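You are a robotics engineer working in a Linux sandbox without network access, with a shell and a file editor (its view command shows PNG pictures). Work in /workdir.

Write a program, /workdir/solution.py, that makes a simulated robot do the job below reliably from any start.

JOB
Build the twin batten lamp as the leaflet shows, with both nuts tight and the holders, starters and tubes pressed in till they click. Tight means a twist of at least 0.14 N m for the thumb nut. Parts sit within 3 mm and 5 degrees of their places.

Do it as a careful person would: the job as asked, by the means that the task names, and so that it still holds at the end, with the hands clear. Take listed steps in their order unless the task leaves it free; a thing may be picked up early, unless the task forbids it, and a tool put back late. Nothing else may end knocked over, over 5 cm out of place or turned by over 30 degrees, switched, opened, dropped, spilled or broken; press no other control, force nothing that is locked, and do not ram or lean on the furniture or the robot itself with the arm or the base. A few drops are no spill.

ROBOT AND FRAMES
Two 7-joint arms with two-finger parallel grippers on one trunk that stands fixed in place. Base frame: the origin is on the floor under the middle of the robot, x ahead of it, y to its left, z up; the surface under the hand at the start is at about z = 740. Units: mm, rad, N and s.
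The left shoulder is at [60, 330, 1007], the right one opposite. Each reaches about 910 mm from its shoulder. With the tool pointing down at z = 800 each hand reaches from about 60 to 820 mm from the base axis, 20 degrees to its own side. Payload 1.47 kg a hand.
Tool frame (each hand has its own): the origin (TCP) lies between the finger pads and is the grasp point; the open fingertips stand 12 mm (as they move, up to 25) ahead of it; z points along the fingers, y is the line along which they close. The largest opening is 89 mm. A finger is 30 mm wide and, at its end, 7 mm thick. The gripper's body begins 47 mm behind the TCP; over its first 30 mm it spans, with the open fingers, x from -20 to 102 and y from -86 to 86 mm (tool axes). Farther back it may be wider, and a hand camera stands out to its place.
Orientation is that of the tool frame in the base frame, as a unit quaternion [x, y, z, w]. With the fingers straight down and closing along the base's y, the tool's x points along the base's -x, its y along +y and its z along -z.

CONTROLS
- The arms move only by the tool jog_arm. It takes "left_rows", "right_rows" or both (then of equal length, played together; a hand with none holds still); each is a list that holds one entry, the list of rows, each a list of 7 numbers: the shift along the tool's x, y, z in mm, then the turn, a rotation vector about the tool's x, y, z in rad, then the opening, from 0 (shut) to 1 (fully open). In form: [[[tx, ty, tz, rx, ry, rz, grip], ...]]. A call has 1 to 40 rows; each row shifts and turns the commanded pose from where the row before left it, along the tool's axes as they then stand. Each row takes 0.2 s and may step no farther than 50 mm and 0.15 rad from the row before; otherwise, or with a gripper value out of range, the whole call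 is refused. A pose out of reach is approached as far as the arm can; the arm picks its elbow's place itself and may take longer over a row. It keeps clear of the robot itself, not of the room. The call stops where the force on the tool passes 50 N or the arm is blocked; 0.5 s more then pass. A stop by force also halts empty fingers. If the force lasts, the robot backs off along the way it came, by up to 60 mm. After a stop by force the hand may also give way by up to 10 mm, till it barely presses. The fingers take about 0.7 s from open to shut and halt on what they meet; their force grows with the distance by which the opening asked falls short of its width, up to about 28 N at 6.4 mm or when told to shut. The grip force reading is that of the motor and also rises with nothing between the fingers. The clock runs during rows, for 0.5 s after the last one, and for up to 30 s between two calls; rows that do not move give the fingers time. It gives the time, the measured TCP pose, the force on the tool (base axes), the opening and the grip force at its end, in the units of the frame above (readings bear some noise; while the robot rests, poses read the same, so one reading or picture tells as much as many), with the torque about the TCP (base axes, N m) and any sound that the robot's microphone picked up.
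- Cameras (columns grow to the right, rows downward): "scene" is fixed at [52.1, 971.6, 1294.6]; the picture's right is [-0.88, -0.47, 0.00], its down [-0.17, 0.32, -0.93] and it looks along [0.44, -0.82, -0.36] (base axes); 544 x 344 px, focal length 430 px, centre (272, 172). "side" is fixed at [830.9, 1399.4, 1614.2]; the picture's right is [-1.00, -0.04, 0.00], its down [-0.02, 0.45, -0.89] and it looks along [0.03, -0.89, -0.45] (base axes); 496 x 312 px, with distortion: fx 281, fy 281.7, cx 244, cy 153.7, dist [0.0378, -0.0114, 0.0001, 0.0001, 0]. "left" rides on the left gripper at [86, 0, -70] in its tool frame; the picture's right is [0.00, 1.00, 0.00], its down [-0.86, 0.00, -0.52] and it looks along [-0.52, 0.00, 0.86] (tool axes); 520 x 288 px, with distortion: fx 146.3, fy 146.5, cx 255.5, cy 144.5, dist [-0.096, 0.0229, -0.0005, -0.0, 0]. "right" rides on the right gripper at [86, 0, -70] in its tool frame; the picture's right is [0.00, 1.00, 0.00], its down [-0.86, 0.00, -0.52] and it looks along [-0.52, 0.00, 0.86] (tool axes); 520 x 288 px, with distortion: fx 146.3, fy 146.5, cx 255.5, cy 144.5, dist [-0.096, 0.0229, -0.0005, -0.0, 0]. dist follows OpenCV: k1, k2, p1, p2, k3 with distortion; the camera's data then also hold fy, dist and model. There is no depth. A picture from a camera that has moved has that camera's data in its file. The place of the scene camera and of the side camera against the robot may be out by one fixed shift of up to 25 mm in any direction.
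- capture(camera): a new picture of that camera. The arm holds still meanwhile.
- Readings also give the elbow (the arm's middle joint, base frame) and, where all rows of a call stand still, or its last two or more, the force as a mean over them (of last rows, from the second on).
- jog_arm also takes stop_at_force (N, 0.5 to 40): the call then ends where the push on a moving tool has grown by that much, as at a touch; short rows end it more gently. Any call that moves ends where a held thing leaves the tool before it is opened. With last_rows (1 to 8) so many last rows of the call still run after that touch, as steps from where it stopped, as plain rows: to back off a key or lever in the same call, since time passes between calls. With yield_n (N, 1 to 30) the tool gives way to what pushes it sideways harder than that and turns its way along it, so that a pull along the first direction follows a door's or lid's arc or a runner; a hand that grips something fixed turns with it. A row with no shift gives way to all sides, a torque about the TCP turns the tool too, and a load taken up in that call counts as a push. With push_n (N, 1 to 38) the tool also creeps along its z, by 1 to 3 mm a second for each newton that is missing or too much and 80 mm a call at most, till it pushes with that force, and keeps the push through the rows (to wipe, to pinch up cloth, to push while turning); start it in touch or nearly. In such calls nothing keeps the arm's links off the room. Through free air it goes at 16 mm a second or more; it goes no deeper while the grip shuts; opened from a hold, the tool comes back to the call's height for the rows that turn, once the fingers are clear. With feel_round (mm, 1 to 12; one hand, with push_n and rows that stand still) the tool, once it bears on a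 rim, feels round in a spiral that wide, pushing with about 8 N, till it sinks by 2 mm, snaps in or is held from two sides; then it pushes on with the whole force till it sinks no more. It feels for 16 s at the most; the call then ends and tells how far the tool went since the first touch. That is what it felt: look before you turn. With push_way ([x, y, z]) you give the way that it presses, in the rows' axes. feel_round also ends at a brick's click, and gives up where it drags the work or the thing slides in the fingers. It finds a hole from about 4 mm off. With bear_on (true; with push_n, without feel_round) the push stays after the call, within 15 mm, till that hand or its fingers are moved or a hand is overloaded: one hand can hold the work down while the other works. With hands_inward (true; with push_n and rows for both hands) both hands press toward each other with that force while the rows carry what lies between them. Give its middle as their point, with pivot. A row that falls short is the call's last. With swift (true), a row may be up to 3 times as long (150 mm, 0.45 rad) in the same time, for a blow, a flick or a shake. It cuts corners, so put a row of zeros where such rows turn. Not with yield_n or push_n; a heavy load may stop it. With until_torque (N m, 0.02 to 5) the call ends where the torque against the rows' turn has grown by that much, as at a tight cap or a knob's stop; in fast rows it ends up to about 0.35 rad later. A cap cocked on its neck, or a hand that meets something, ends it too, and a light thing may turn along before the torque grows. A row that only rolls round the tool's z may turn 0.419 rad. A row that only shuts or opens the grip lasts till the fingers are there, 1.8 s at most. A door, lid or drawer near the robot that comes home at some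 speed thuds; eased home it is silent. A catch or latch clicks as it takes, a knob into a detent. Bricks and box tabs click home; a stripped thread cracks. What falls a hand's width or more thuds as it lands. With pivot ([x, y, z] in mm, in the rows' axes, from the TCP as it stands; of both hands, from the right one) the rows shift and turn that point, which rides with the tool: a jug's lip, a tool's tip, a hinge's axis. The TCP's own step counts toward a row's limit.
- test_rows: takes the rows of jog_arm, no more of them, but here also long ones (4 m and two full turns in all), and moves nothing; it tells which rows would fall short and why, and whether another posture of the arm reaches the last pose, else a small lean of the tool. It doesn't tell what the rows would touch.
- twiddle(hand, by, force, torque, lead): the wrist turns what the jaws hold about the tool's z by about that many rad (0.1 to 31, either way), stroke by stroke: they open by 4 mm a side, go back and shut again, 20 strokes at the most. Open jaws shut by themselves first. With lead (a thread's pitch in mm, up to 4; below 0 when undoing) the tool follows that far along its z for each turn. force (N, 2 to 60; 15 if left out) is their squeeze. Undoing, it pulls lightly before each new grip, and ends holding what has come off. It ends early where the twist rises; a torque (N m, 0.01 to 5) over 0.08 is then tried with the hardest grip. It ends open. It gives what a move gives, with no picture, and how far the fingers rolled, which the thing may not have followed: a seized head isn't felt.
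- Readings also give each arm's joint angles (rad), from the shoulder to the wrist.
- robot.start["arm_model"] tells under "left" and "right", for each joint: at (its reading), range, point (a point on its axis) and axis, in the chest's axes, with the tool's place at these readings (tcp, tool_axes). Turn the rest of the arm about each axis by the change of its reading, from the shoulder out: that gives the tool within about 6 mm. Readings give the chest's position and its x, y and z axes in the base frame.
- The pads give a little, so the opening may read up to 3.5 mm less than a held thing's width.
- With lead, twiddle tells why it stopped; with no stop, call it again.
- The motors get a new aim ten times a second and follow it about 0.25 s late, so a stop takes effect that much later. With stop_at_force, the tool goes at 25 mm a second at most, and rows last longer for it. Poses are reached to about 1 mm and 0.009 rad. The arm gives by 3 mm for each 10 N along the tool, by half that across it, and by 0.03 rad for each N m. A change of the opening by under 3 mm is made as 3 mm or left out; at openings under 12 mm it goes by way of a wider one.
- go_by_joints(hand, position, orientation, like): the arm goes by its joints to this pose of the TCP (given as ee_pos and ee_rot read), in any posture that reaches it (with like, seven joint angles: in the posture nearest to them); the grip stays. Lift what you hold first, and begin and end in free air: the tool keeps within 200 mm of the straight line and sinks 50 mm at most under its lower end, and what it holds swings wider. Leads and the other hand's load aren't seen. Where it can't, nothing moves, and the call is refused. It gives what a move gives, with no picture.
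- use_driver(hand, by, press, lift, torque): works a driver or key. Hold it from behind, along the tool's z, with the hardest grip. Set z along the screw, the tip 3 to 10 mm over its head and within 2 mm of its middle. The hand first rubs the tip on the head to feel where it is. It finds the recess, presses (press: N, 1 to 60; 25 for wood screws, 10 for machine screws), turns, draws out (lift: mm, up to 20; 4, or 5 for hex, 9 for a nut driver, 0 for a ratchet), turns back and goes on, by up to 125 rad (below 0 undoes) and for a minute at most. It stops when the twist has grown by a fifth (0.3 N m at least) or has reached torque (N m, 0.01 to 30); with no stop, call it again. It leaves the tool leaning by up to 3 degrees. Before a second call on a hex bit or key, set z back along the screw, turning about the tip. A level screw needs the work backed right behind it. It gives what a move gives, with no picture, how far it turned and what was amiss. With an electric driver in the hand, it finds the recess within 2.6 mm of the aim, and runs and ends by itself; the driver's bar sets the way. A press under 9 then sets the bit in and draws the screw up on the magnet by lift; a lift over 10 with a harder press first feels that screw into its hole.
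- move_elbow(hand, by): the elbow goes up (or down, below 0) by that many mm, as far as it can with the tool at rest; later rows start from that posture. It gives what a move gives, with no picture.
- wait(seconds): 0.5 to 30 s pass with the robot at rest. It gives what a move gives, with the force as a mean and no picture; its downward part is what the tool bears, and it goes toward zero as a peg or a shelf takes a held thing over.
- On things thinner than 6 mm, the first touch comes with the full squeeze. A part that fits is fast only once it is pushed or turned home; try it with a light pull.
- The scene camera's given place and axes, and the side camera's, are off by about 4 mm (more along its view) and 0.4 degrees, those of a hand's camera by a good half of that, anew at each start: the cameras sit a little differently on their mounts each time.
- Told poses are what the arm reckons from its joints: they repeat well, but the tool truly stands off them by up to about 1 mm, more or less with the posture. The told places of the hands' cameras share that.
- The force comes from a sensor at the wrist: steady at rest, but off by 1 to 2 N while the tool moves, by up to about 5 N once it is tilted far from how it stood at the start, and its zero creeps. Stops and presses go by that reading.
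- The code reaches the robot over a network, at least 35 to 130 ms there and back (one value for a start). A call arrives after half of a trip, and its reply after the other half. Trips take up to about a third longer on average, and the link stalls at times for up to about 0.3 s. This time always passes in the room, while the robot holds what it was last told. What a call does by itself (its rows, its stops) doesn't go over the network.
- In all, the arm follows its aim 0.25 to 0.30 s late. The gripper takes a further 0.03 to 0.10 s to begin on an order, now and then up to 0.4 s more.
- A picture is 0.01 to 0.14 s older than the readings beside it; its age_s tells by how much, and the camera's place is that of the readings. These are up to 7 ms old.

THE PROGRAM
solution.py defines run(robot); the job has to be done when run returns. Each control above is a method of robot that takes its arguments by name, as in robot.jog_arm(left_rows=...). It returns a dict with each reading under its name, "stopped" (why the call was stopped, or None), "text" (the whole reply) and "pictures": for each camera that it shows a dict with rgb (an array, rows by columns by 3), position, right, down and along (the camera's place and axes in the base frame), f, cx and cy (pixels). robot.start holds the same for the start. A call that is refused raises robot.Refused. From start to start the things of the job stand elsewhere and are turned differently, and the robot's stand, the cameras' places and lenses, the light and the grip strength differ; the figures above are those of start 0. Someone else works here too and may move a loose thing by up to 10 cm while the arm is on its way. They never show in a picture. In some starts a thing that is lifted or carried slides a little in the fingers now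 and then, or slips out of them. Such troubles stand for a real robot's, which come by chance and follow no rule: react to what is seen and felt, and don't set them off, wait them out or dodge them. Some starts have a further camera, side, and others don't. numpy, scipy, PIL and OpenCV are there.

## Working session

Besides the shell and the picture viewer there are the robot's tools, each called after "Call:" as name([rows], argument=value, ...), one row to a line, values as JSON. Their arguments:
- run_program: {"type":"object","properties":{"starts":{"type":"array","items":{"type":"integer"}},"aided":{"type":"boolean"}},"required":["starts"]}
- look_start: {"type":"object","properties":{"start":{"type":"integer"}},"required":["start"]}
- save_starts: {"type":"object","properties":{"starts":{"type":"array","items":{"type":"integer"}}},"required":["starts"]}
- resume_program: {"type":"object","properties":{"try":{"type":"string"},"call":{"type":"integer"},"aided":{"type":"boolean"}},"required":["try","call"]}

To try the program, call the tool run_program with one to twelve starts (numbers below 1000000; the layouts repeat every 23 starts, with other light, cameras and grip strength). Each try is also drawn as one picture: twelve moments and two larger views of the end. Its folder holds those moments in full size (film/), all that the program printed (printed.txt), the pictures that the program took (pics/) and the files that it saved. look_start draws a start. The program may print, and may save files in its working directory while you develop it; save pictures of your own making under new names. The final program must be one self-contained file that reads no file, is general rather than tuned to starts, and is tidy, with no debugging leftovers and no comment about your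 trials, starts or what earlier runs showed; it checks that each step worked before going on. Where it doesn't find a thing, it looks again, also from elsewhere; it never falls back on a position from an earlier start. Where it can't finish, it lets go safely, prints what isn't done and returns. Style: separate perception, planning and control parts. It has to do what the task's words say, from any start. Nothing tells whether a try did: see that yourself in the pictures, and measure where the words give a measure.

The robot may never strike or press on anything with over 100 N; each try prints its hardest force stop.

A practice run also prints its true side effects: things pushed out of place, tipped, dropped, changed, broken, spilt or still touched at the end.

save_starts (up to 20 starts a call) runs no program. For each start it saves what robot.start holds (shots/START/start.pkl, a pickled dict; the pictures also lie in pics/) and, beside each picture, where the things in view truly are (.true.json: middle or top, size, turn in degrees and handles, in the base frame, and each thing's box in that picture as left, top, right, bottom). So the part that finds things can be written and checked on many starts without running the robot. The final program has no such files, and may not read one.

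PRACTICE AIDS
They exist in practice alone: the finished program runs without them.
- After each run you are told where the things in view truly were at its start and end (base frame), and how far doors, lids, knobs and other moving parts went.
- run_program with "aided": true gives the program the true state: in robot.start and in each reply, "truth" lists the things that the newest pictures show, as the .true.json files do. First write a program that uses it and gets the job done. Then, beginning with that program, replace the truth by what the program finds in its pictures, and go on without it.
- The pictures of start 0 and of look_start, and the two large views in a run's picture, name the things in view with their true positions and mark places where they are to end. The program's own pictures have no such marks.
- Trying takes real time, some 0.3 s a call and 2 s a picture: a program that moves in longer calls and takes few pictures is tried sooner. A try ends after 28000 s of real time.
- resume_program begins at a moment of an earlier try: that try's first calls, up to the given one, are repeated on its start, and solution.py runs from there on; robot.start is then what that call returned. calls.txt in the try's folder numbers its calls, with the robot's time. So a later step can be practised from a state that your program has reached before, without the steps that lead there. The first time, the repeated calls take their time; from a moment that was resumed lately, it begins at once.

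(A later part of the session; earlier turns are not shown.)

Call:
run_program(starts=[1,2,3,4,5,6,8,9,10,11,12,14], aided=true)

```text
start 1: the program ran to its end; ended at 1131 s after 576 calls; force stops 0; side effects: none; picture: runs/016_start1/film.png
truly, at the start (base frame, mm): lamp driver middle [489.0, 355.0, 767.0], turned 57.0 degrees; thumb nut middle [663.0, 431.0, 763.0], turned 98.0 degrees; thumb nut middle [707.0, 319.0, 763.0], turned -171.0 degrees; tube holder middle [492.0, -163.0, 761.0], turned -96.0 degrees; tube holder middle [466.0, -55.0, 753.0], turned -180.0 degrees; tube holder middle [501.0, -259.0, 761.0], turned 146.0 degrees; tube holder middle [505.0, -322.0, 761.0], turned 153.0 degrees; starter middle [677.0, -371.0, 764.0], turned 116.0 degrees; starter middle [707.0, -312.0, 764.0], turned 92.0 degrees; light tube middle [718.0, 10.0, 770.0], turned -90.0 degrees; light tube middle [770.0, 10.0, 770.0], turned -90.0 degrees; batten tray middle [595.0, 10.0, 767.0], turned -90.0 degrees
truly, at the end (base frame, mm): lamp driver middle [595.0, 9.0, 781.0], turned 90.0 degrees; thumb nut middle [596.0, 64.0, 790.0], turned 102.0 degrees; thumb nut middle [596.0, -44.0, 790.0], turned -122.0 degrees; tube holder middle [642.0, 163.0, 783.0], turned 90.0 degrees; tube holder middle [550.0, 163.0, 783.0], turned 90.0 degrees; tube holder middle [550.0, -143.0, 783.0], turned -91.0 degrees; tube holder middle [642.0, -143.0, 783.0], turned -91.0 degrees; starter middle [596.0, -102.0, 781.0], turned -89.0 degrees; starter middle [596.0, 122.0, 781.0], turned -91.0 degrees; light tube middle [550.0, 10.0, 795.0], turned -90.0 degrees; light tube middle [642.0, 10.0, 795.0], turned -90.0 degrees
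Fitted: 1 x lamp driver.
Fitted: 2 x thumb nut.
Fitted: 4 x tube holder.
Fitted: 2 x starter.
Fitted: 2 x light tube.
The lamp is built.

start 2: the program ran to its end; ended at 2349 s after 1421 calls; force stops 0; side effects: none; picture: runs/016_start2/film.png
truly, at the start (base frame, mm): lamp driver middle [520.0, 282.0, 764.0], turned -120.0 degrees; thumb nut middle [785.0, 230.0, 764.0], turned -17.0 degrees; thumb nut middle [762.0, 314.0, 764.0], turned 101.0 degrees; tube holder middle [604.0, -413.0, 761.0], turned -16.0 degrees; tube holder middle [527.0, -102.0, 757.0], turned 180.0 degrees; tube holder middle [651.0, -334.0, 761.0], turned 16.0 degrees; tube holder middle [540.0, -353.0, 761.0], turned -128.0 degrees; starter middle [746.0, -240.0, 765.0], turned 169.0 degrees; starter middle [692.0, -191.0, 765.0], turned -152.0 degrees; light tube middle [768.0, 10.0, 770.0], turned -90.0 degrees; light tube middle [820.0, 10.0, 770.0], turned -90.0 degrees; batten tray middle [645.0, 10.0, 767.0], turned -90.0 degrees; batten kit board middle [700.0, 10.0, 755.0], turned -90.0 degrees
truly, at the end (base frame, mm): lamp driver middle [645.0, -7.0, 781.0], turned 90.0 degrees; thumb nut middle [644.0, 48.0, 790.0], turned 71.0 degrees; thumb nut middle [645.0, -60.0, 790.0], turned -138.0 degrees; tube holder middle [614.0, -227.0, 778.0], turned 170.0 degrees; tube holder middle [456.0, 6.0, 752.0], turned 0.0 degrees; tube holder middle [692.0, -159.0, 783.0], turned -89.0 degrees; tube holder middle [598.0, 146.0, 783.0], turned -90.0 degrees; starter middle [744.0, -254.0, 764.0], turned 171.0 degrees; starter middle [690.0, -207.0, 764.0], turned -148.0 degrees; light tube middle [767.0, -5.0, 770.0], turned -90.0 degrees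; light tube middle [819.0, -4.0, 770.0], turned -90.0 degrees
Fitted: 1 x lamp driver.
Fitted: 2 x thumb nut.
Setback: the fingers can get at no tube holder.
Setback: the tube holder does not go into its seat.
Setback: the tube holder does not go into its seat.
Setback: the tube holder sits badly in the fingers.
Setback: the fingers can get at no tube holder.
Setback: the tube holder does not go into its seat.
Setback: the tube holder does not go into its seat.
Setback: the fingers can get at no tube holder.
Setback: the fingers can get at no tube holder.
Setback: the fingers can get at no tube holder.
Setback: the tube holder does not go into its seat.
Setback: the tube holder does not go into its seat.
Giving up: too many setbacks in a row.
Not done: 1 x tube holder, 2 x starter, 2 x light tube.

start 3: the program ran to its end; ended at 1388 s after 739 calls; force stops 0; side effects: none; picture: runs/016_start3/film.png
truly, at the start (base frame, mm): lamp driver middle [543.0, 387.0, 767.0], turned 80.0 degrees; thumb nut middle [714.0, 391.0, 763.0], turned 164.0 degrees; thumb nut middle [716.0, 324.0, 763.0], turned 123.0 degrees; tube holder middle [550.0, 115.0, 761.0], turned 133.0 degrees; tube holder middle [512.0, -11.0, 752.0], turned -143.0 degrees; tube holder middle [567.0, -291.0, 761.0], turned -93.0 degrees; tube holder middle [640.0, -362.0, 761.0], turned -38.0 degrees; starter middle [652.0, -315.0, 764.0], turned 148.0 degrees; starter middle [652.0, -138.0, 764.0], turned 88.0 degrees; light tube middle [768.0, 60.0, 770.0], turned -90.0 degrees; light tube middle [820.0, 60.0, 770.0], turned -90.0 degrees; batten tray middle [645.0, 60.0, 767.0], turned -90.0 degrees; batten kit board middle [700.0, 60.0, 755.0], turned -90.0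 degrees
truly, at the end (base frame, mm): lamp driver middle [646.0, 60.0, 781.0], turned 90.0 degrees; thumb nut middle [646.0, 114.0, 790.0], turned 73.0 degrees; thumb nut middle [646.0, 6.0, 790.0], turned -166.0 degrees; tube holder middle [692.0, -93.0, 783.0], turned -90.0 degrees; tube holder middle [600.0, 213.0, 783.0], turned 90.0 degrees; tube holder middle [600.0, -93.0, 783.0], turned -89.0 degrees; tube holder middle [692.0, 213.0, 783.0], turned 90.0 degrees; starter middle [646.0, 172.0, 781.0], turned -93.0 degrees; starter middle [646.0, -52.0, 781.0], turned 90.0 degrees; light tube middle [600.0, 60.0, 795.0], turned -90.0 degrees; light tube middle [692.0, 60.0, 795.0], turned -90.0 degrees
Fitted: 1 x lamp driver.
Fitted: 2 x thumb nut.
Setback: the left arm was stopped: stopped (left hand): the held thing left the tool; the commanded pose is now the measured one.
Fitted: 4 x tube holder.
Setback: the starter sits badly in the fingers.
Fitted: 2 x starter.
Fitted: 2 x light tube.
The lamp is built.

start 4: the program ran to its end; ended at 1664 s after 845 calls; force stops 0; side effects: none; picture: runs/016_start4/film.png
truly, at the start (base frame, mm): lamp driver middle [449.0, 39.0, 759.0], turned -76.0 degrees; thumb nut middle [689.0, 266.0, 764.0], turned 80.0 degrees; thumb nut middle [663.0, 370.0, 764.0], turned 32.0 degrees; tube holder middle [459.0, -57.0, 747.0], turned -89.0 degrees; tube holder middle [519.0, -246.0, 761.0], turned 14.0 degrees; tube holder middle [452.0, -279.0, 747.0], turned 121.0 degrees; tube holder middle [456.0, -246.0, 747.0], turned 157.0 degrees; starter middle [609.0, -247.0, 765.0], turned 165.0 degrees; starter middle [717.0, -281.0, 765.0], turned 116.0 degrees; light tube middle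 [718.0, -40.0, 770.0], turned -90.0 degrees; light tube middle [770.0, -40.0, 770.0], turned -90.0 degrees; batten tray middle [595.0, -40.0, 767.0], turned -90.0 degrees; batten kit board middle [650.0, -40.0, 755.0], turned -90.0 degrees
truly, at the end (base frame, mm): lamp driver middle [597.0, -40.0, 781.0], turned -90.0 degrees; thumb nut middle [596.0, 14.0, 790.0], turned 92.0 degrees; thumb nut middle [596.0, -94.0, 790.0], turned -134.0 degrees; tube holder middle [642.0, 113.0, 783.0], turned 91.0 degrees; tube holder middle [550.0, -193.0, 783.0], turned -90.0 degrees; tube holder middle [550.0, 113.0, 782.0], turned 91.0 degrees; tube holder middle [642.0, -193.0, 783.0], turned -90.0 degrees; starter middle [596.0, -152.0, 781.0], turned -91.0 degrees; starter middle [596.0, 72.0, 781.0], turned -92.0 degrees; light tube middle [550.0, -40.0, 795.0], turned 90.0 degrees; light tube middle [642.0, -40.0, 795.0], turned -90.0 degrees
Fitted: 1 x lamp driver.
Setback: the thumb nut does not go into its seat.
Fitted: 2 x thumb nut.
Fitted: 4 x tube holder.
Setback: the starter sits badly in the fingers.
Setback: the fingers can get at no starter.
Setback: the fingers can get at no starter.
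Setback: the fingers do not get round the starter.
Fitted: 2 x starter.
Fitted: 2 x light tube.
The lamp is built.

start 5: the program ran to its end; ended at 1319 s after 636 calls; force stops 0; side effects: none; picture: runs/016_start5/film.png
truly, at the start (base frame, mm): lamp driver middle [540.0, 279.0, 767.0], turned 96.0 degrees; thumb nut middle [657.0, 317.0, 764.0], turned 104.0 degrees; thumb nut middle [723.0, 449.0, 764.0], turned 51.0 degrees; tube holder middle [507.0, -101.0, 747.0], turned -56.0 degrees; tube holder middle [544.0, -268.0, 761.0], turned 126.0 degrees; tube holder middle [557.0, -134.0, 761.0], turned -118.0 degrees; tube holder middle [624.0, -286.0, 761.0], turned -126.0 degrees; starter middle [708.0, -254.0, 765.0], turned 128.0 degrees; starter middle [749.0, -136.0, 765.0], turned 168.0 degrees; light tube middle [768.0, 110.0, 770.0], turned -90.0 degrees; light tube middle [820.0, 110.0, 770.0], turned -90.0 degrees; batten tray middle [645.0, 110.0, 767.0], turned -90.0 degrees; batten kit board middle [700.0, 110.0, 755.0], turned -90.0 degrees
truly, at the end (base frame, mm): lamp driver middle [646.0, 111.0, 781.0], turned 90.0 degrees; thumb nut middle [645.0, 56.0, 790.0], turned -136.0 degrees; thumb nut middle [646.0, 164.0, 790.0], turned 96.0 degrees; tube holder middle [600.0, 263.0, 783.0], turned 90.0 degrees; tube holder middle [599.0, -43.0, 783.0], turned -91.0 degrees; tube holder middle [692.0, 263.0, 783.0], turned 90.0 degrees; tube holder middle [692.0, -43.0, 783.0], turned -90.0 degrees; starter middle [645.0, -2.0, 781.0], turned -90.0 degrees; starter middle [646.0, 222.0, 781.0], turned -91.0 degrees; light tube middle [600.0, 110.0, 795.0], turned -90.0 degrees; light tube middle [692.0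, 110.0, 795.0], turned -90.0 degrees
Fitted: 1 x lamp driver.
Fitted: 2 x thumb nut.
Fitted: 4 x tube holder.
Setback: the fingers can get at no starter.
Setback: the starter is not where it was.
Fitted: 2 x starter.
Fitted: 2 x light tube.
The lamp is built.

start 6: the program ran to its end; ended at 1074 s after 540 calls; force stops 0; side effects: none; picture: runs/016_start6/film.png
truly, at the start (base frame, mm): lamp driver middle [579.0, 493.0, 767.0], turned -177.0 degrees; thumb nut middle [747.0, 370.0, 763.0], turned 47.0 degrees; thumb nut middle [659.0, 381.0, 763.0], turned -177.0 degrees; tube holder middle [498.0, -327.0, 758.0], turned -90.0 degrees; tube holder middle [464.0, -241.0, 747.0], turned -43.0 degrees; tube holder middle [486.0, -106.0, 761.0], turned -173.0 degrees; tube holder middle [542.0, -346.0, 752.0], turned -95.0 degrees; starter middle [662.0, -165.0, 764.0], turned -155.0 degrees; starter middle [619.0, -240.0, 764.0], turned 36.0 degrees; light tube middle [718.0, 110.0, 770.0], turned -90.0 degrees; light tube middle [770.0, 110.0, 770.0], turned -90.0 degrees; batten tray middle [595.0, 110.0, 767.0], turned -90.0 degrees; batten kit board middle [650.0, 110.0, 755.0], turned -90.0 degrees
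truly, at the end (base frame, mm): lamp driver middle [595.0, 110.0, 781.0], turned 90.0 degrees; thumb nut middle [596.0, 56.0, 790.0], turned 174.0 degrees; thumb nut middle [595.0, 164.0, 790.0], turned 48.0 degrees; tube holder middle [642.0, -42.0, 783.0], turned -90.0 degrees; tube holder middle [642.0, 264.0, 783.0], turned 90.0 degrees; tube holder middle [550.0, 263.0, 783.0], turned 90.0 degrees; tube holder middle [550.0, -43.0, 783.0], turned -90.0 degrees; starter middle [595.0, 222.0, 781.0], turned -89.0 degrees; starter middle [596.0, -2.0, 781.0], turned -89.0 degrees; light tube middle [641.0, 111.0, 795.0], turned -90.0 degrees; light tube middle [549.0, 110.0, 795.0], turned -90.0 degrees
Fitted: 1 x lamp driver.
Fitted: 2 x thumb nut.
Setback: the tube holder is not where it was.
Fitted: 4 x tube holder.
Fitted: 2 x starter.
Fitted: 2 x light tube.
The lamp is built.

start 8: the program ran to its end; ended at 1073 s after 546 calls; force stops 0; side effects: none; picture: runs/016_start8/film.png
truly, at the start (base frame, mm): lamp driver middle [455.0, 441.0, 767.0], turned -114.0 degrees; thumb nut middle [634.0, 463.0, 763.0], turned 142.0 degrees; thumb nut middle [678.0, 372.0, 763.0], turned 135.0 degrees; tube holder middle [417.0, -39.0, 747.0], turned -67.0 degrees; tube holder middle [429.0, 91.0, 759.0], turned -180.0 degrees; tube holder middle [543.0, -101.0, 761.0], turned -152.0 degrees; tube holder middle [534.0, -310.0, 761.0], turned -62.0 degrees; starter middle [557.0, -240.0, 764.0], turned 28.0 degrees; starter middle [583.0, -316.0, 764.0], turned 38.0 degrees; light tube middle [668.0, 110.0, 770.0], turned -90.0 degrees; light tube middle [720.0, 110.0, 770.0], turned -90.0 degrees; batten tray middle [545.0,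 110.0, 767.0], turned -90.0 degrees; batten kit board middle [600.0, 110.0, 755.0], turned -90.0 degrees
truly, at the end (base frame, mm): lamp driver middle [546.0, 109.0, 781.0], turned 90.0 degrees; thumb nut middle [545.0, 164.0, 790.0], turned 40.0 degrees; thumb nut middle [545.0, 56.0, 790.0], turned -169.0 degrees; tube holder middle [591.0, -43.0, 783.0], turned -90.0 degrees; tube holder middle [591.0, 263.0, 783.0], turned 90.0 degrees; tube holder middle [499.0, 263.0, 783.0], turned 91.0 degrees; tube holder middle [499.0, -43.0, 783.0], turned -91.0 degrees; starter middle [545.0, 222.0, 781.0], turned -89.0 degrees; starter middle [545.0, -2.0, 781.0], turned -90.0 degrees; light tube middle [499.0, 110.0, 795.0], turned -90.0 degrees; light tube middle [591.0, 110.0, 795.0], turned -90.0 degrees
Fitted: 1 x lamp driver.
Fitted: 2 x thumb nut.
Fitted: 4 x tube holder.
Fitted: 2 x starter.
Fitted: 2 x light tube.
The lamp is built.

start 9: the program ran to its end; ended at 1082 s after 519 calls; force stops 0; side effects: none; picture: runs/016_start9/film.png
truly, at the start (base frame, mm): lamp driver middle [556.0, 326.0, 767.0], turned -105.0 degrees; thumb nut middle [730.0, 292.0, 763.0], turned 6.0 degrees; thumb nut middle [647.0, 254.0, 763.0], turned -172.0 degrees; tube holder middle [497.0, -117.0, 761.0], turned -163.0 degrees; tube holder middle [459.0, -185.0, 752.0], turned -179.0 degrees; tube holder middle [525.0, -412.0, 761.0], turned -141.0 degrees; tube holder middle [467.0, -235.0, 747.0], turned -75.0 degrees; starter middle [736.0, -306.0, 764.0], turned -139.0 degrees; starter middle [596.0, -365.0, 764.0], turned 77.0 degrees; light tube middle [718.0, 10.0, 770.0], turned -90.0 degrees; light tube middle [770.0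, 10.0, 770.0], turned -90.0 degrees; batten tray middle [595.0, 10.0, 767.0], turned -90.0 degrees; batten kit board middle [650.0, 10.0, 755.0], turned -90.0 degrees
truly, at the end (base frame, mm): lamp driver middle [596.0, 10.0, 781.0], turned 90.0 degrees; thumb nut middle [596.0, -44.0, 790.0], turned -136.0 degrees; thumb nut middle [596.0, 64.0, 790.0], turned 108.0 degrees; tube holder middle [550.0, -143.0, 783.0], turned -91.0 degrees; tube holder middle [550.0, 163.0, 783.0], turned 90.0 degrees; tube holder middle [642.0, -143.0, 783.0], turned -90.0 degrees; tube holder middle [642.0, 163.0, 783.0], turned 90.0 degrees; starter middle [596.0, 122.0, 781.0], turned -93.0 degrees; starter middle [596.0, -102.0, 781.0], turned -90.0 degrees; light tube middle [550.0, 10.0, 795.0], turned -90.0 degrees; light tube middle [642.0, 10.0, 795.0], turned -90.0 degrees
Fitted: 1 x lamp driver.
Fitted: 2 x thumb nut.
Fitted: 4 x tube holder.
Fitted: 2 x starter.
Fitted: 2 x light tube.
The lamp is built.

start 10: the program ran to its end; ended at 1129 s after 580 calls; force stops 0; side effects: none; picture: runs/016_start10/film.png
truly, at the start (base frame, mm): lamp driver middle [502.0, 302.0, 767.0], turned -172.0 degrees; thumb nut middle [614.0, 352.0, 764.0], turned 21.0 degrees; thumb nut middle [698.0, 295.0, 764.0], turned 83.0 degrees; tube holder middle [489.0, 54.0, 761.0], turned -175.0 degrees; tube holder middle [489.0, -332.0, 761.0], turned 146.0 degrees; tube holder middle [519.0, -268.0, 761.0], turned 97.0 degrees; tube holder middle [463.0, -131.0, 752.0], turned -171.0 degrees; starter middle [736.0, -273.0, 765.0], turned 136.0 degrees; starter middle [705.0, -368.0, 765.0], turned 158.0 degrees; light tube middle [718.0,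 -40.0, 770.0], turned -90.0 degrees; light tube middle [770.0, -40.0, 770.0], turned -90.0 degrees; batten tray middle [595.0, -40.0, 767.0], turned -90.0 degrees; batten kit board middle [650.0, -40.0, 755.0], turned -90.0 degrees
truly, at the end (base frame, mm): lamp driver middle [596.0, -40.0, 781.0], turned 90.0 degrees; thumb nut middle [596.0, 14.0, 790.0], turned 100.0 degrees; thumb nut middle [595.0, -94.0, 790.0], turned -143.0 degrees; tube holder middle [550.0, -192.0, 783.0], turned -90.0 degrees; tube holder middle [642.0, -193.0, 783.0], turned -91.0 degrees; tube holder middle [550.0, 114.0, 783.0], turned 90.0 degrees; tube holder middle [642.0, 113.0, 783.0], turned 90.0 degrees; starter middle [595.0, -152.0, 781.0], turned -93.0 degrees; starter middle [596.0, 72.0, 781.0], turned -93.0 degrees; light tube middle [550.0, -39.0, 795.0], turned 90.0 degrees; light tube middle [642.0, -40.0, 795.0], turned -90.0 degrees
Fitted: 1 x lamp driver.
Fitted: 2 x thumb nut.
Setback: the fingers can get at no tube holder.
Fitted: 4 x tube holder.
Fitted: 2 x starter.
Fitted: 2 x light tube.
The lamp is built.

start 11: the program ran to its end; ended at 1986 s after 1068 calls; force stops 0; side effects: none; picture: runs/016_start11/film.png
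truly, at the start (base frame, mm): lamp driver middle [461.0, 274.0, 767.0], turned 20.0 degrees; thumb nut middle [558.0, 171.0, 764.0], turned -20.0 degrees; thumb nut middle [598.0, 334.0, 764.0], turned -155.0 degrees; tube holder middle [467.0, -408.0, 761.0], turned 76.0 degrees; tube holder middle [445.0, -368.0, 761.0], turned 160.0 degrees; tube holder middle [445.0, -334.0, 761.0], turned -155.0 degrees; tube holder middle [539.0, -429.0, 761.0], turned -61.0 degrees; starter middle [630.0, -316.0, 765.0], turned 145.0 degrees; starter middle [648.0, -264.0, 765.0], turned 67.0 degrees; light tube middle [668.0, -40.0, 770.0], turned -90.0 degrees; light tube middle [720.0, -40.0, 770.0], turned -90.0 degrees; batten tray middle [545.0, -40.0, 767.0], turned -90.0 degrees; batten kit board middle [600.0, -40.0, 755.0], turned -90.0 degrees
truly, at the end (base frame, mm): lamp driver middle [545.0, -78.0, 781.0], turned 90.0 degrees; thumb nut middle [545.0, -132.0, 790.0], turned -146.0 degrees; thumb nut middle [545.0, -24.0, 790.0], turned 40.0 degrees; tube holder middle [591.0, 75.0, 783.0], turned 91.0 degrees; tube holder middle [499.0, 75.0, 783.0], turned 90.0 degrees; tube holder middle [592.0, -229.0, 785.0], turned -90.0 degrees; tube holder middle [500.0, -231.0, 783.0], turned -90.0 degrees; starter middle [545.0, 34.0, 781.0], turned -88.0 degrees; starter middle [358.0, -38.0, 750.0], turned 0.0 degrees; light tube middle [668.0, -78.0, 770.0], turned -90.0 degrees; light tube middle [720.0, -78.0, 770.0], turned -90.0 degrees
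Fitted: 1 x lamp driver.
Fitted: 2 x thumb nut.
Fitted: 4 x tube holder.
Setback: the starter is not where it was.
Setback: something is in the way of the starter.
Setback: something is in the way of the starter.
Setback: the starter sits badly in the fingers.
Setback: something is in the way of the starter.
Setback: something is in the way of the starter.
Setback: something is in the way of the starter.
Setback: something is in the way of the starter.
Setback: the left arm has no clear path.
Setback: something is in the way of the starter.
Setback: something is in the way of the starter.
Setback: something is in the way of the starter.
Giving up: too many setbacks in a row.
Not done: 1 x starter, 2 x light tube.

start 12: the program ran to its end; ended at 1719 s after 971 calls; force stops 0; side effects: none; picture: runs/016_start12/film.png
truly, at the start (base frame, mm): lamp driver middle [497.0, 354.0, 767.0], turned 140.0 degrees; thumb nut middle [688.0, 300.0, 763.0], turned 19.0 degrees; thumb nut middle [599.0, 229.0, 763.0], turned -178.0 degrees; tube holder middle [423.0, -83.0, 756.0], turned -180.0 degrees; tube holder middle [404.0, -252.0, 747.0], turned -74.0 degrees; tube holder middle [545.0, -468.0, 761.0], turned -62.0 degrees; tube holder middle [538.0, -336.0, 761.0], turned 70.0 degrees; starter middle [687.0, -276.0, 764.0], turned -156.0 degrees; starter middle [622.0, -287.0, 764.0], turned 107.0 degrees; light tube middle [668.0, -40.0, 770.0], turned -90.0 degrees; light tube middle [720.0, -40.0, 770.0], turned -90.0 degrees; batten tray middle [545.0, -40.0, 767.0], turned -90.0 degrees; batten kit board middle [600.0, -40.0, 755.0], turned -90.0 degrees
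truly, at the end (base frame, mm): lamp driver middle [546.0, -41.0, 781.0], turned 90.0 degrees; thumb nut middle [545.0, 14.0, 790.0], turned 55.0 degrees; thumb nut middle [545.0, -94.0, 790.0], turned -177.0 degrees; tube holder middle [591.0, 113.0, 783.0], turned 90.0 degrees; tube holder middle [499.0, 113.0, 783.0], turned 90.0 degrees; tube holder middle [500.0, -193.0, 783.0], turned -91.0 degrees; tube holder middle [562.0, -193.0, 780.0], turned -88.0 degrees; starter middle [545.0, 72.0, 781.0], turned -90.0 degrees; starter middle [545.0, -152.0, 781.0], turned 90.0 degrees; light tube middle [499.0, -40.0, 795.0], turned 90.0 degrees; light tube middle [591.0, -40.0, 795.0], turned 90.0 degrees
Fitted: 1 x lamp driver.
Setback: the thumb nut does not go into its seat.
Fitted: 2 x thumb nut.
Setback: the tube holder is not where it was.
Fitted: 4 x tube holder.
Setback: the starter sits badly in the fingers.
Setback: the starter does not go into its seat.
Fitted: 2 x starter.
Fitted: 2 x light tube.
The lamp is built.

start 14: the program ran to its end; ended at 1033 s after 514 calls; force stops 0; side effects: none; picture: runs/016_start14/film.png
truly, at the start (base frame, mm): lamp driver middle [467.0, 301.0, 764.0], turned -31.0 degrees; thumb nut middle [603.0, 285.0, 763.0], turned 116.0 degrees; thumb nut middle [656.0, 403.0, 763.0], turned -173.0 degrees; tube holder middle [458.0, -7.0, 747.0], turned -38.0 degrees; tube holder middle [475.0, -250.0, 757.0], turned -180.0 degrees; tube holder middle [456.0, -62.0, 747.0], turned -170.0 degrees; tube holder middle [503.0, -325.0, 761.0], turned 80.0 degrees; starter middle [630.0, -191.0, 764.0], turned 165.0 degrees; starter middle [681.0, -244.0, 764.0], turned 109.0 degrees; light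 tube middle [718.0, 10.0, 770.0], turned -90.0 degrees; light tube middle [770.0, 10.0, 770.0], turned -90.0 degrees; batten tray middle [595.0, 10.0, 767.0], turned -90.0 degrees; batten kit board middle [650.0, 10.0, 755.0], turned -90.0 degrees
truly, at the end (base frame, mm): lamp driver middle [596.0, 10.0, 781.0], turned -90.0 degrees; thumb nut middle [596.0, 64.0, 790.0], turned 99.0 degrees; thumb nut middle [596.0, -44.0, 790.0], turned -164.0 degrees; tube holder middle [550.0, 163.0, 783.0], turned 91.0 degrees; tube holder middle [642.0, 163.0, 783.0], turned 90.0 degrees; tube holder middle [642.0, -143.0, 783.0], turned -91.0 degrees; tube holder middle [550.0, -143.0, 783.0], turned -90.0 degrees; starter middle [596.0, 122.0, 781.0], turned -89.0 degrees; starter middle [596.0, -102.0, 781.0], turned 90.0 degrees; light tube middle [550.0, 10.0, 795.0], turned -90.0 degrees; light tube middle [642.0, 10.0, 795.0], turned -90.0 degrees
Fitted: 1 x lamp driver.
Fitted: 2 x thumb nut.
Fitted: 4 x tube holder.
Fitted: 2 x starter.
Fitted: 2 x light tube.
The lamp is built.
```

```bash
cd /workdir && python3 dev/sm.py 016 > /tmp/s.txt; awk '/^# /{p=($2=="016_start2"||$2=="016_start11"||$2=="016_start12")} p' /tmp/s.txt | cut -c1-330
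```

```text
# 016_start11
90 driv l  p0.85 g0.90(0.2,0,0) (0.2 0.2|0.3) F9/3 P-0.1 c0.84
118 nut l  p0.82 g0.79(0.3,1,-0) ref1.2 (0.1 -0.8|7.9) F11/4>(-0.3 -0.4|4.7) F0/2 P-4.7 c0.82 tw18.7 tw18.9 tw0.3 c0.87
168 nut r  p0.70 g0.78(1.3,1,-0) ref0.4 (0.2 -0.4|8.1) F10/3>(-0.1 -0.0|5.4) F0/0 P-6.4 c0.83 tw18.9 tw18.7 tw0.0 c0.83
220 hold r  p0.73 g0.71(0.1,1,1) ref7.7 (0.9 -0.0|9.1) (0.4 -0.1|7.2) F17/3 P+0.2 c0.53
258 hold r relay p0.77 laid-0.6
274 hold l  p0.63 g0.81(0.4,0,-1) ref9.3 (0.1 -0.9|6.8) F15/2 P+0.2 c0.72
309 hold r relay p0.92 laid-0.1
326 hold l  p0.55 g0.77(0.3,1,-0) ref9.7 (0.0 -0.5|6.4) F13/3 P+-0.1 c0.67
362 hold r relay p0.93 laid0.6
378 hold r  p0.74 g0.67(0.8,1,-0) ref9.0 (0.5 0.1|6.2) F12/1 P+0.4 c0.47
413 star r  p0.60 g0.77(1.1,1,2) ref10.2 (0.2 0.3|1.6) F28/7 P+0.2 c0.54 !450:SETBA the starter is not where it was
481 star r  p0.53 g0.86(0.8,0,-1) laid-1.0 !504:SETBA something is in the way of the starter
529 star r relay p0.51 laid0.1
547 star l  p0.71 g0.74(0.9,1,14) laid-1.4 !568:SETBA something is in the way of the starter
597 star r  p0.49 g0.76(0.2,1,17) !607:room -2.587347896438027 laid-1.8 !614:SETBA the starter sits badly in the fingers
641 star r relay p0.50 laid0.5
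658 star r  p0.45 g0.86(0.9,0,2) laid-0.9 !677:SETBA something is in the way of the starter
702 star r  p0.66 g0.81(2.0,2,-2) laid-0.7 !723:SETBA something is in the way of the starter
743 star r relay p0.68 laid0.0
760 star l  p0.59 g0.86(0.4,2,-13) laid1.5 !780:SETBA something is in the way of the starter
809 star l  p0.62 g0.83(0.2,2,-22) laid2.8 !829:SETBA something is in the way of the starter
856 star r relay p0.56 laid0.3
872 star l relay p0.57 laid0.1
892 star l  !894:SETBA the left arm has no clear path
913 star r  p0.50 g0.68(1.3,2,-4) laid-1.3 !934:SETBA something is in the way of the starter
960 star r relay p0.81 laid0.9
977 star r relay p0.54 laid-0.1
993 star l  p0.47 g0.88(0.6,0,-3) laid0.5 !1017:SETBA something is in the way of the starter
1044 star l  p0.52 g0.86(0.4,1,-15) laid2.1 !1065:SETBA something is in the way of the starter !1068:END real 2632
# 016_start12
91 driv l  p0.78 g0.85(0.8,0,-0) (0.4 -0.3|0.1) F8/1 P-0.1 c0.80
118 nut l  p0.73 g0.47(5.1,0,-0) ref2.9 (-0.2 -0.7|-0.1) (-0.2 0.0|-0.1) (0.5 0.7|-0.1) (1.7 0.4|-0.1) (1.3 0.5|-0.1) (1.0 0.6|-0.5) -0.2 -0.3 -0.5 -0.1 -0.2 -0.1 -0.3 -0.3 -0.6 -0.2 g0.46(1.1,0,-0) ref-0.1 (-0.7 -1.2|-0.1) (-0.1 -0.5|-0.4) (-0.0 0.2|1.0) (0.5 0.4|-0.4) (-0.9 1.0|-0.8) (-0.7 1.0|-0.8) -0.8 -0.7 -1.1 -0.7 -0.7 -0
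282 nut l  p0.82 g0.74(0.8,1,-0) ref2.7 (0.6 0.5|7.9) F10/5>(-0.2 1.2|4.5) F0/0 P-4.5 c0.86 tw18.9 tw18.7 tw0.2 c0.86
331 nut l  p0.79 g0.90(0.4,0,-0) ref-0.0 (-0.6 -0.5|4.7) F1/1 P-4.7 c0.85 tw18.7 tw18.9 tw0.3 c0.86
375 hold l  p0.73 g0.83(0.2,0,-0) ref9.0 (-0.1 -0.5|8.6) (-0.0 -0.1|7.5) F20/5 P+-0.0 c0.65
417 hold r  p0.11 !420:SETBA the tube holder is not where it was
449 hold r  p0.73 g0.84(0.5,1,-0) ref8.6 (-0.4 -0.0|7.1) F15/3 P+0.4 c0.67
485 hold l relay p0.89 laid-0.1
501 hold l  p0.70 g0.86(0.2,0,-1) ref9.6 (-0.2 -0.6|7.8) F21/4 P+0.1 c0.69
538 hold r relay p0.93 laid-0.6
555 hold r  p0.61 g0.83(0.2,0,-1) ref9.8 (0.1 0.2|8.6) (-1.2 -0.2|7.7) F27/4 P+-0.3 c0.63
595 star r  p0.59 g0.88(1.3,0,15) !607:room -1.9278580464480388 laid1.8 !616:SETBA the starter sits badly in the fingers
640 star r  p0.54 g0.76(2.2,0,-11) ref9.4 (0.3 0.2|7.9) (-0.7 -1.1|7.8) (-0.8 0.7|7.9) (0.5 -1.1|7.9) (0.5 1.3|7.9) (1.6 0.1|7.7) 7.9 7.7 10.3 7.9 7.9 10.0 7.8 10.6 7.8 7.7 g0.77(0.1,0,0) ref8.1 (0.4 -0.2|8.0) (-0.9 -0.1|7.7) (0.5 0.9|7.7) (-0.0 -1.1|7.7) (-0.8 1.5|7.8) (1.3 -0.3|7.8) 7.9 7.7 7.7 7.7 7.7 7.9 11.0 10.5 8.0 7.8 la
799 star r relay p0.60 laid2.6
816 star r  p0.61 g0.85(0.4,2,-10) ref9.5 (0.5 0.1|1.5) F17/4 P+0.4 c0.75 !851:SOUND heard: pop
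852 star r relay p0.66 laid1.6
870 star r  p0.64 g0.81(0.3,1,3) ref9.3 (-0.1 0.1|1.6) F18/5 P+0.4 c0.71
905 tube r  p0.88 g0.68(0.3,1,-0) (0.7 1.0|14.3) F10/2>(0.9 1.4|10.9) (0.2 -0.8|9.1) F8/4>(0.5 -1.4|0.7) F2/3 P+0.7 c0.66
945 tube r  p0.82 g0.61(0.2,0,-0) (1.2 -0.4|-1.7) F6/1 P+-3.6 c0.89 !971:END real 2513
# 016_start2
91 driv l  p0.81 g0.77(0.2,1,-0) (0.8 -0.0|0.8) F7/1 P-0.8 c0.80
119 nut l  p0.72 g0.94(0.5,0,-0) ref-0.3 (0.8 -1.2|8.5) F11/3>(0.1 -0.1|4.8) F3/3 P-4.8 c0.84 tw18.9 tw18.7 tw0.2 c0.79
168 nut l  p0.83 g0.67(0.5,0,-1) ref0.0 (0.3 0.2|7.7) F10/3>(0.2 -0.5|4.5) F1/2 P-4.5 c0.80 tw19.0 tw18.2 tw0.0 c0.82
223 hold r  p0.80 g0.80(0.1,1,-0) ref8.9 (0.2 0.5|6.5) F13/3 P+-0.2 c0.61
259 hold r  p0.72 g0.72(0.8,1,2) ref10.1 (0.8 0.2|7.0) F21/5 P+-0.4 c0.54
297 hold r  p0.66 g0.64(0.6,0,2) ref11.3 (0.5 0.3|8.4) F10/2>(0.9 0.4|5.2) F15/4 P+0.1 c0.57 !335:SETBA the fingers can get at no tube holder !360:SOUND heard: pop
368 hold r relay p0.95 laid0.4
385 hold l  p0.68 g0.83(0.1,1,-0) tray0.80 ref4.6 (1.2 5.0|13.6) (-1.0 -2.8|13.7) (0.3 -1.8|13.7) (-0.2 0.2|13.8) (1.6 -0.2|13.8) (-2.0 -0.3|13.8) 13.8 13.8 13.9 14.1 13.9 13.8 13.7 13.9 13.8 13.9 g0.69(0.2,1,-0) tray0.75 ref8.7 (2.0 5.2|13.3) (-1.4 -4.0|14.1) (-0.7 -1.0|13.9) (0.7 0.7|13.9) (-1.2 0.9|14.0) (0.9 -1.0|14.0) 13.9 
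521 hold l  p0.78 g0.84(0.3,1,0) tray0.74 ref4.4 (0.7 5.3|13.6) (-0.5 -3.7|14.0) (-0.1 -0.8|14.1) (0.1 0.3|14.0) (-1.5 0.7|14.1) (1.7 -0.5|14.1) 14.2 14.1 14.1 14.1 14.0 13.9 14.2 14.1 14.1 14.1 g0.67(0.2,1,-0) tray0.75 ref8.8 (0.0 5.6|13.6) (0.1 -4.0|14.1) (0.3 -1.8|14.2) (-0.4 -0.0|13.9) (0.9 0.5|13.9) (-0.2 1.1|13.9) 14.1 13.
652 hold r relay p0.81 laid0.4
669 hold l  p0.68 g0.85(0.1,0,0) tray0.78 ref3.3 (1.5 5.4|13.3) (-1.5 -3.8|13.9) (-0.6 -1.0|13.9) (0.6 -0.1|13.7) (-0.9 1.4|14.1) (1.2 1.4|14.0) 14.1 13.9 13.9 13.8 14.0 14.0 13.9 13.9 14.0 13.8 g0.67(0.1,1,-0) !722:room -0.0713608962453236 laid1.4 !730:SETBA the tube holder sits badly in the fingers !758:SETBA the fingers can g
792 hold l  p0.62 g0.77(0.3,1,-0) tray0.75 ref3.1 (-0.7 5.6|13.2) (0.7 -3.5|13.9) (0.0 -1.4|13.9) (0.2 -0.1|13.9) (-0.9 -0.1|13.7) (0.6 1.7|13.7) 13.9 13.9 13.9 13.9 13.9 13.8 14.0 13.8 14.0 14.0 g0.69(0.2,1,0) tray0.77 ref8.8 (1.1 5.8|12.7) (-0.8 -3.7|13.9) (-0.2 -2.0|13.9) (-0.0 0.2|13.8) (1.3 -0.2|13.9) (-1.6 -0.6|13.9) 13.8 
922 hold l relay p0.83 laid0.0
938 hold l  p0.61 g0.76(0.2,1,0) tray0.72 ref5.1 (1.5 7.4|13.3) (-0.9 -4.4|13.9) (-0.4 -2.4|13.8) (0.3 -0.6|14.0) (-0.5 1.0|13.8) (1.3 0.1|13.7) 13.9 13.7 13.7 13.8 13.9 13.9 13.9 13.7 13.7 13.8 g0.66(0.2,1,-0) tray0.74 ref8.5 (0.8 8.6|13.5) (-0.8 -5.5|14.0) (0.3 -2.6|14.0) (-0.2 -0.9|14.2) (0.2 1.2|14.0) (1.0 -0.2|14.2) 14.2 14
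1149 hold l  p0.53 g0.74(0.5,0,-0) tray0.83 ref10.0 (-0.1 -0.4|8.9) (0.1 0.8|8.9) (1.2 -0.5|9.0) (-2.1 0.4|8.9) (-1.5 -1.7|8.8) (1.2 1.6|8.9) 9.0 8.7 9.1 8.9 8.9 8.9 8.9 ref8.8 9.0 ref9.0 g0.75(0.4,0,0) ref3.9 (-0.3 5.1|13.7) (0.6 -2.9|14.2) (-0.4 -1.4|14.1) (-0.2 -0.2|14.3) (0.6 0.2|14.2) (-0.5 1.5|14.0) 13.9 14.2 14.1 13.8 14.
1300 hold l relay p0.95 laid0.1
1316 hold l  p0.71 g0.72(0.3,1,-0) tray0.73 ref4.1 (1.8 8.1|13.8) (-1.1 -5.5|14.0) (-0.0 -2.2|14.2) (-0.9 -1.1|14.2) (0.7 0.6|14.1) (-1.4 1.2|14.4) 14.3 14.1 14.4 14.2 14.2 14.2 14.3 14.2 14.0 14.3 g0.67(0.1,1,-0) tray0.73 ref9.4 (0.8 5.7|13.8) (-0.4 -3.4|14.0) (0.5 -1.2|13.9) (-0.3 0.1|14.1) (1.1 0.7|13.9) (-0.8 1.0|13.8) 13.8 
```

```bash
cd /workdir && sed -n '352,367p' runs/016_start2/spy.txt | cut -c1-260; grep -E '^3[3-6]' runs/016_start2/log.txt; echo; sed -n '840,853p' runs/016_start12/spy.txt | cut -c1-260; grep -E '^8[45]' runs/016_start12/log.txt; echo; sed -n '438,481p' runs/016_start11/spy.txt | grep -v capture| cut -c1-230; grep -E '^4[4-9]' runs/016_start11/log.txt
```

```text
352 capture right
353 jog_ r 794.5 rt1217 [669.5, -270.0, 818.4] F [-0.2, 0.0, 0.4] w 88.8  
354 capture right
355 go_b r 798.4 rt1225 [614.4, -180.6, 845.6] F [-0.4, 0.2, 0.2] w 88.8 {'dq': 0.01, 'q': [0.318, 0.374, -0.045, 1.983, -0.065, 0.595, 0.326]} 
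356 go_b r 800.2 rt1226 [622.2, -172.1, 818.3] F [0.1, 0.1, 0.5] w 88.8 {'dq': 0.01, 'q': [0.326, 0.452, -0.044, 1.953, -0.068, 0.546, 0.342]} 
357 capture right
358 jog_ r 801.4 rt1229 [620.4, -207.2, 820.4] F [-0.1, 16.1, 1.0] w 89.2  
359 capture right
360 go_b r 805.1 rt1237 [584.7, -185.4, 852.2] F [0.0, 0.3, 0.2] w 88.8 {'dq': 0.02, 'q': [0.312, 0.274, -0.033, 2.108, -0.066, 0.564, 0.326]} ['heard: pop']
361 go_b r 806.5 rt1238 [457.3, -78.7, 803.8] F [0.0, -0.3, 0.2] w 88.8 {'dq': 0.06, 'q': [0.586, 0.195, -0.007, 2.386, -0.272, 0.405, 0.827]} 
362 capture right
363 jog_ r 807.8 rt1240 [456.3, -129.0, 803.1] F [-0.2, -0.3, 0.2] w 88.8  
364 capture right
365 go_b r 813.4 rt1252 [442.8, -93.6, 806.3] F [-0.1, -0.1, 0.1] w 88.8 {'dq': 0.0, 'q': [0.571, 0.136, -0.003, 2.459, -0.278, 0.393, 0.819]} 
366 capture right
367 jog_ r 814.6 rt1253 [442.5, -144.0, 805.9] F [-0.1, -0.1, 0.3] w 88.8  
335 t766 check 0.57 [-0.29  1.95 -0.27] ([599.0, 164.0, 783.0], -90.0, 1)
335 t766 SETBACK the fingers can get at no tube holder
354 t794 starter near [ 741. -245.  765.] seen with score 0.81
359 t801 starter near [ 693. -197.  765.] seen with score 0.46
360 t805 SOUND heard: pop
364 t807 tube holder near [ 528. -104.  750.] seen with score 0.80
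368 t814 tube holder near [ 514. -119.  752.] seen with score 0.91
368 t814 == tube holder right None 14 25 [ 514.29 -118.89  752.2 ]

840 jog_ r 1529.5 rt2248 [540.7, -132.1, 859.7] F [1.3, 1.0, 0.7] w 30.0  
841 go_b r 1530.8 rt2250 [562.4, -115.0, 876.4] F [1.4, 1.1, 0.6] w 30.0 {'dq': 0.01, 'q': [0.803, 0.56, -0.368, 1.571, -0.087, 1.278, 2.41]} 
842 go_b r 1531.8 rt2250 [601.3, -105.9, 847.0] F [1.2, 1.4, 0.7] w 30.0 {'dq': 0.02, 'q': [0.689, 0.667, -0.342, 1.47, 0.098, 1.197, 2.452]} 
843 jog_ r 1533.5 rt2251 [601.5, -106.1, 845.8] F [1.2, 1.4, 0.4] w 88.8  
844 capture right
845 jog_ r 1534.5 rt2252 [557.8, -82.0, 846.3] F [1.4, 0.5, 1.0] w 88.8  
846 capture right
847 go_b r 1540.7 rt2262 [594.7, -115.2, 863.8] F [1.4, 1.4, 0.9] w 88.8 {'dq': 0.01, 'q': [0.71, 0.541, -0.339, 1.632, 0.028, 1.072, 2.021]} 
848 go_b r 1542.2 rt2264 [643.8, -155.6, 851.1] F [1.4, 1.2, 0.7] w 88.8 {'dq': 0.01, 'q': [0.627, 0.597, -0.344, 1.611, 0.005, 0.941, 1.459]} 
849 go_b r 1543.1 rt2264 [663.2, -160.9, 820.6] F [1.5, 1.2, 0.6] w 88.8 {'dq': 0.02, 'q': [0.585, 0.686, -0.321, 1.56, 0.009, 0.887, 1.381]} 
850 capture right
851 jog_ r 1544.2 rt2266 [618.6, -185.5, 820.3] F [1.5, 1.0, 0.8] w 88.8  ['heard: pop']
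852 capture right
853 jog_ r 1552.1 rt2278 [618.7, -186.5, 820.1] F [1.6, 0.9, 0.5] w 39.1  
846 t1534 check 0.75 [ 0.71 -1.12  1.5 ] ([545.0, -153.0, 781.0], 90.0, 0)
851 t1544 SOUND heard: pop
852 t1544 starter near [ 674. -233.  765.] seen with score 0.77
852 t1544 == starter right None 21 39 [ 673.86 -232.98  764.62]
856 t1556 pre 0.66 [-0.78  0.17 -0.01]

438 jog_ r 956.7 rt1463 [541.4, 50.8, 806.3] F [-1.1, -0.1, 1.6] w 20.9  
439 jog_ r 957.7 rt1464 [541.4, 50.8, 806.3] F [-0.7, -0.4, 1.4] w 30.0  
440 jog_ r 959.2 rt1466 [540.7, 51.1, 861.1] F [-0.7, 0.0, 1.4] w 30.0  
441 go_b r 961.4 rt1467 [488.6, 23.0, 842.4] F [-0.4, 0.1, 0.7] w 30.0 {'dq': 0.03, 'q': [0.033, 0.415, 0.665, 2.046, -0.305, 0.6, -0.175]} 
442 jog_ r 962.6 rt1468 [488.3, 23.3, 842.3] F [-0.6, 0.3, 0.5] w 88.3  
444 jog_ r 963.7 rt1470 [531.5, -2.8, 841.6] F [-0.4, 0.1, 0.7] w 88.3  
446 go_b r 969.9 rt1482 [556.3, -138.4, 852.8] F [-0.5, 0.0, 0.4] w 88.3 {'dq': 0.0, 'q': [-0.145, 0.283, 0.524, 2.138, -0.248, 0.588, 0.101]} 
447 go_b r 971.1 rt1483 [576.0, -235.8, 816.1] F [-3.1, 3.9, 3.6] w 88.8 {'dq': 0.03, 'q': [-0.162, 0.314, 0.342, 2.203, -0.291, 0.456, 0.401]} 
449 jog_ r 972.2 rt1488 [577.2, -279.3, 817.4] F [-1.1, 13.5, 2.9] w 89.3  
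451 jog_ r 977.3 rt1499 [576.6, -290.0, 859.1] F [-0.4, 0.1, 0.6] w 88.3 {'stop_at_force': 15} 
452 go_b r 978.8 rt1500 [557.2, -317.1, 939.1] F [-0.2, 0.1, 0.5] w 88.3 {'dq': 0.19, 'q': [-0.73, -0.014, 0.754, 2.197, 0.014, 0.754, 0.016]} 
454 go_b r 980.9 rt1502 [337.4, -316.6, 938.2] F [-0.2, -0.3, 0.5] w 88.3 {'dq': 0.04, 'q': [-0.737, -1.114, 0.689, 2.815, 0.731, 1.201, -0.562]} 
456 go_b r 982.5 rt1504 [299.8, -500.4, 980.9] F [-0.2, 0.1, 0.4] w 88.3 {'dq': 0.07, 'q': [-1.143, -0.822, 0.351, 2.663, 0.447, 1.178, -1.042]} 
457 go_b l 985.8 rt1507 [341.9, -15.1, 942.5] F [-0.7, 0.1, 1.2] w 88.8 {'dq': 0.02, 'q': [-0.344, -0.415, 1.213, 2.292, 0.305, 0.887, 0.688]} 
459 go_b l 988.5 rt1510 [560.7, -16.6, 942.4] F [-1.0, 0.2, 1.1] w 88.8 {'dq': 0.04, 'q': [0.065, 0.456, 0.698, 1.667, -0.492, 1.004, 0.932]} 
461 go_b l 990.4 rt1512 [561.3, 284.5, 942.8] F [-0.9, 0.4, 1.2] w 88.8 {'dq': 0.01, 'q': [-0.304, 0.005, 0.4, 2.168, -0.028, 0.77, 0.112]} 
463 go_b l 993.2 rt1515 [342.9, 284.6, 942.1] F [-0.8, -0.2, 0.8] w 88.8 {'dq': 0.01, 'q': [-0.557, -1.026, 0.658, 2.793, 0.644, 1.126, -0.361]} 
465 go_b l 995.7 rt1519 [299.7, 500.3, 979.0] F [-0.4, 0.4, 0.8] w 88.8 {'dq': 0.04, 'q': [-1.082, -0.812, 0.305, 2.676, 0.408, 1.152, -1.004]} 
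466 go_b r 999.0 rt1521 [665.3, -126.2, 863.1] F [-0.2, 0.2, 0.3] w 88.3 {'dq': 0.02, 'q': [-0.049, 0.607, 0.415, 1.606, -0.122, 0.827, -0.689]} 
468 jog_ r 1000.9 rt1524 [708.5, -150.3, 862.9] F [-0.4, 0.0, 0.5] w 88.3  
470 go_b r 1003.0 rt1527 [610.5, -125.5, 862.6] F [-0.2, 0.1, 0.7] w 88.3 {'dq': 0.01, 'q': [-0.087, 0.443, 0.449, 1.868, -0.075, 0.721, -0.684]} 
472 jog_ r 1004.2 rt1529 [654.4, -150.6, 862.5] F [-0.6, 0.0, 0.5] w 88.3  
474 go_b r 1007.3 rt1533 [592.8, -351.1, 815.6] F [-0.2, -0.4, 0.6] w 88.3 {'dq': 0.01, 'q': [-0.414, 0.387, 0.337, 2.063, 0.099, 0.634, -1.232]} 
476 jog_ r 1008.4 rt1535 [636.4, -375.4, 816.1] F [-0.2, 0.4, 0.2] w 88.3  
478 go_b r 1012.0 rt1541 [591.6, -349.0, 815.8] F [-0.5, -0.1, 0.3] w 88.3 {'dq': 0.01, 'q': [-0.412, 0.382, 0.339, 2.068, 0.098, 0.63, -1.227]} 
480 jog_ r 1013.1 rt1542 [636.0, -374.3, 816.1] F [-0.4, 0.1, 0.5] w 88.3  
46 t70 light tube near [669. -37. 762.] seen with score 0.79
445 t963 check 0.54 [-0.37 -0.79 -0.02] ([545.0, 71.0, 781.0], -88.0, 0)
450 t972 starter near [ 648. -265.  765.] seen with score 0.33
450 t972 SETBACK the starter is not where it was
469 t1000 light tube near [723. -76. 762.] seen with score 0.82
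473 t1004 light tube near [669. -76. 762.] seen with score 0.82
477 t1008 starter near [ 651. -301.  764.] seen with score 0.66
481 t1013 starter near [ 650. -300.  765.] seen with score 0.68
481 t1013 == starter right (0, -112.0, 0) 21 39 [ 649.44 -299.87  764.43]
485 t1019 pre 0.53 [-1.27 -0.22 -0.05]
491 t1031 gauge 0.86 [-0.37 -0.72 -0.02 -0.33 -0.06 -0.97] ([587.0, -134.0, 841.0], 90.0, 0)
```

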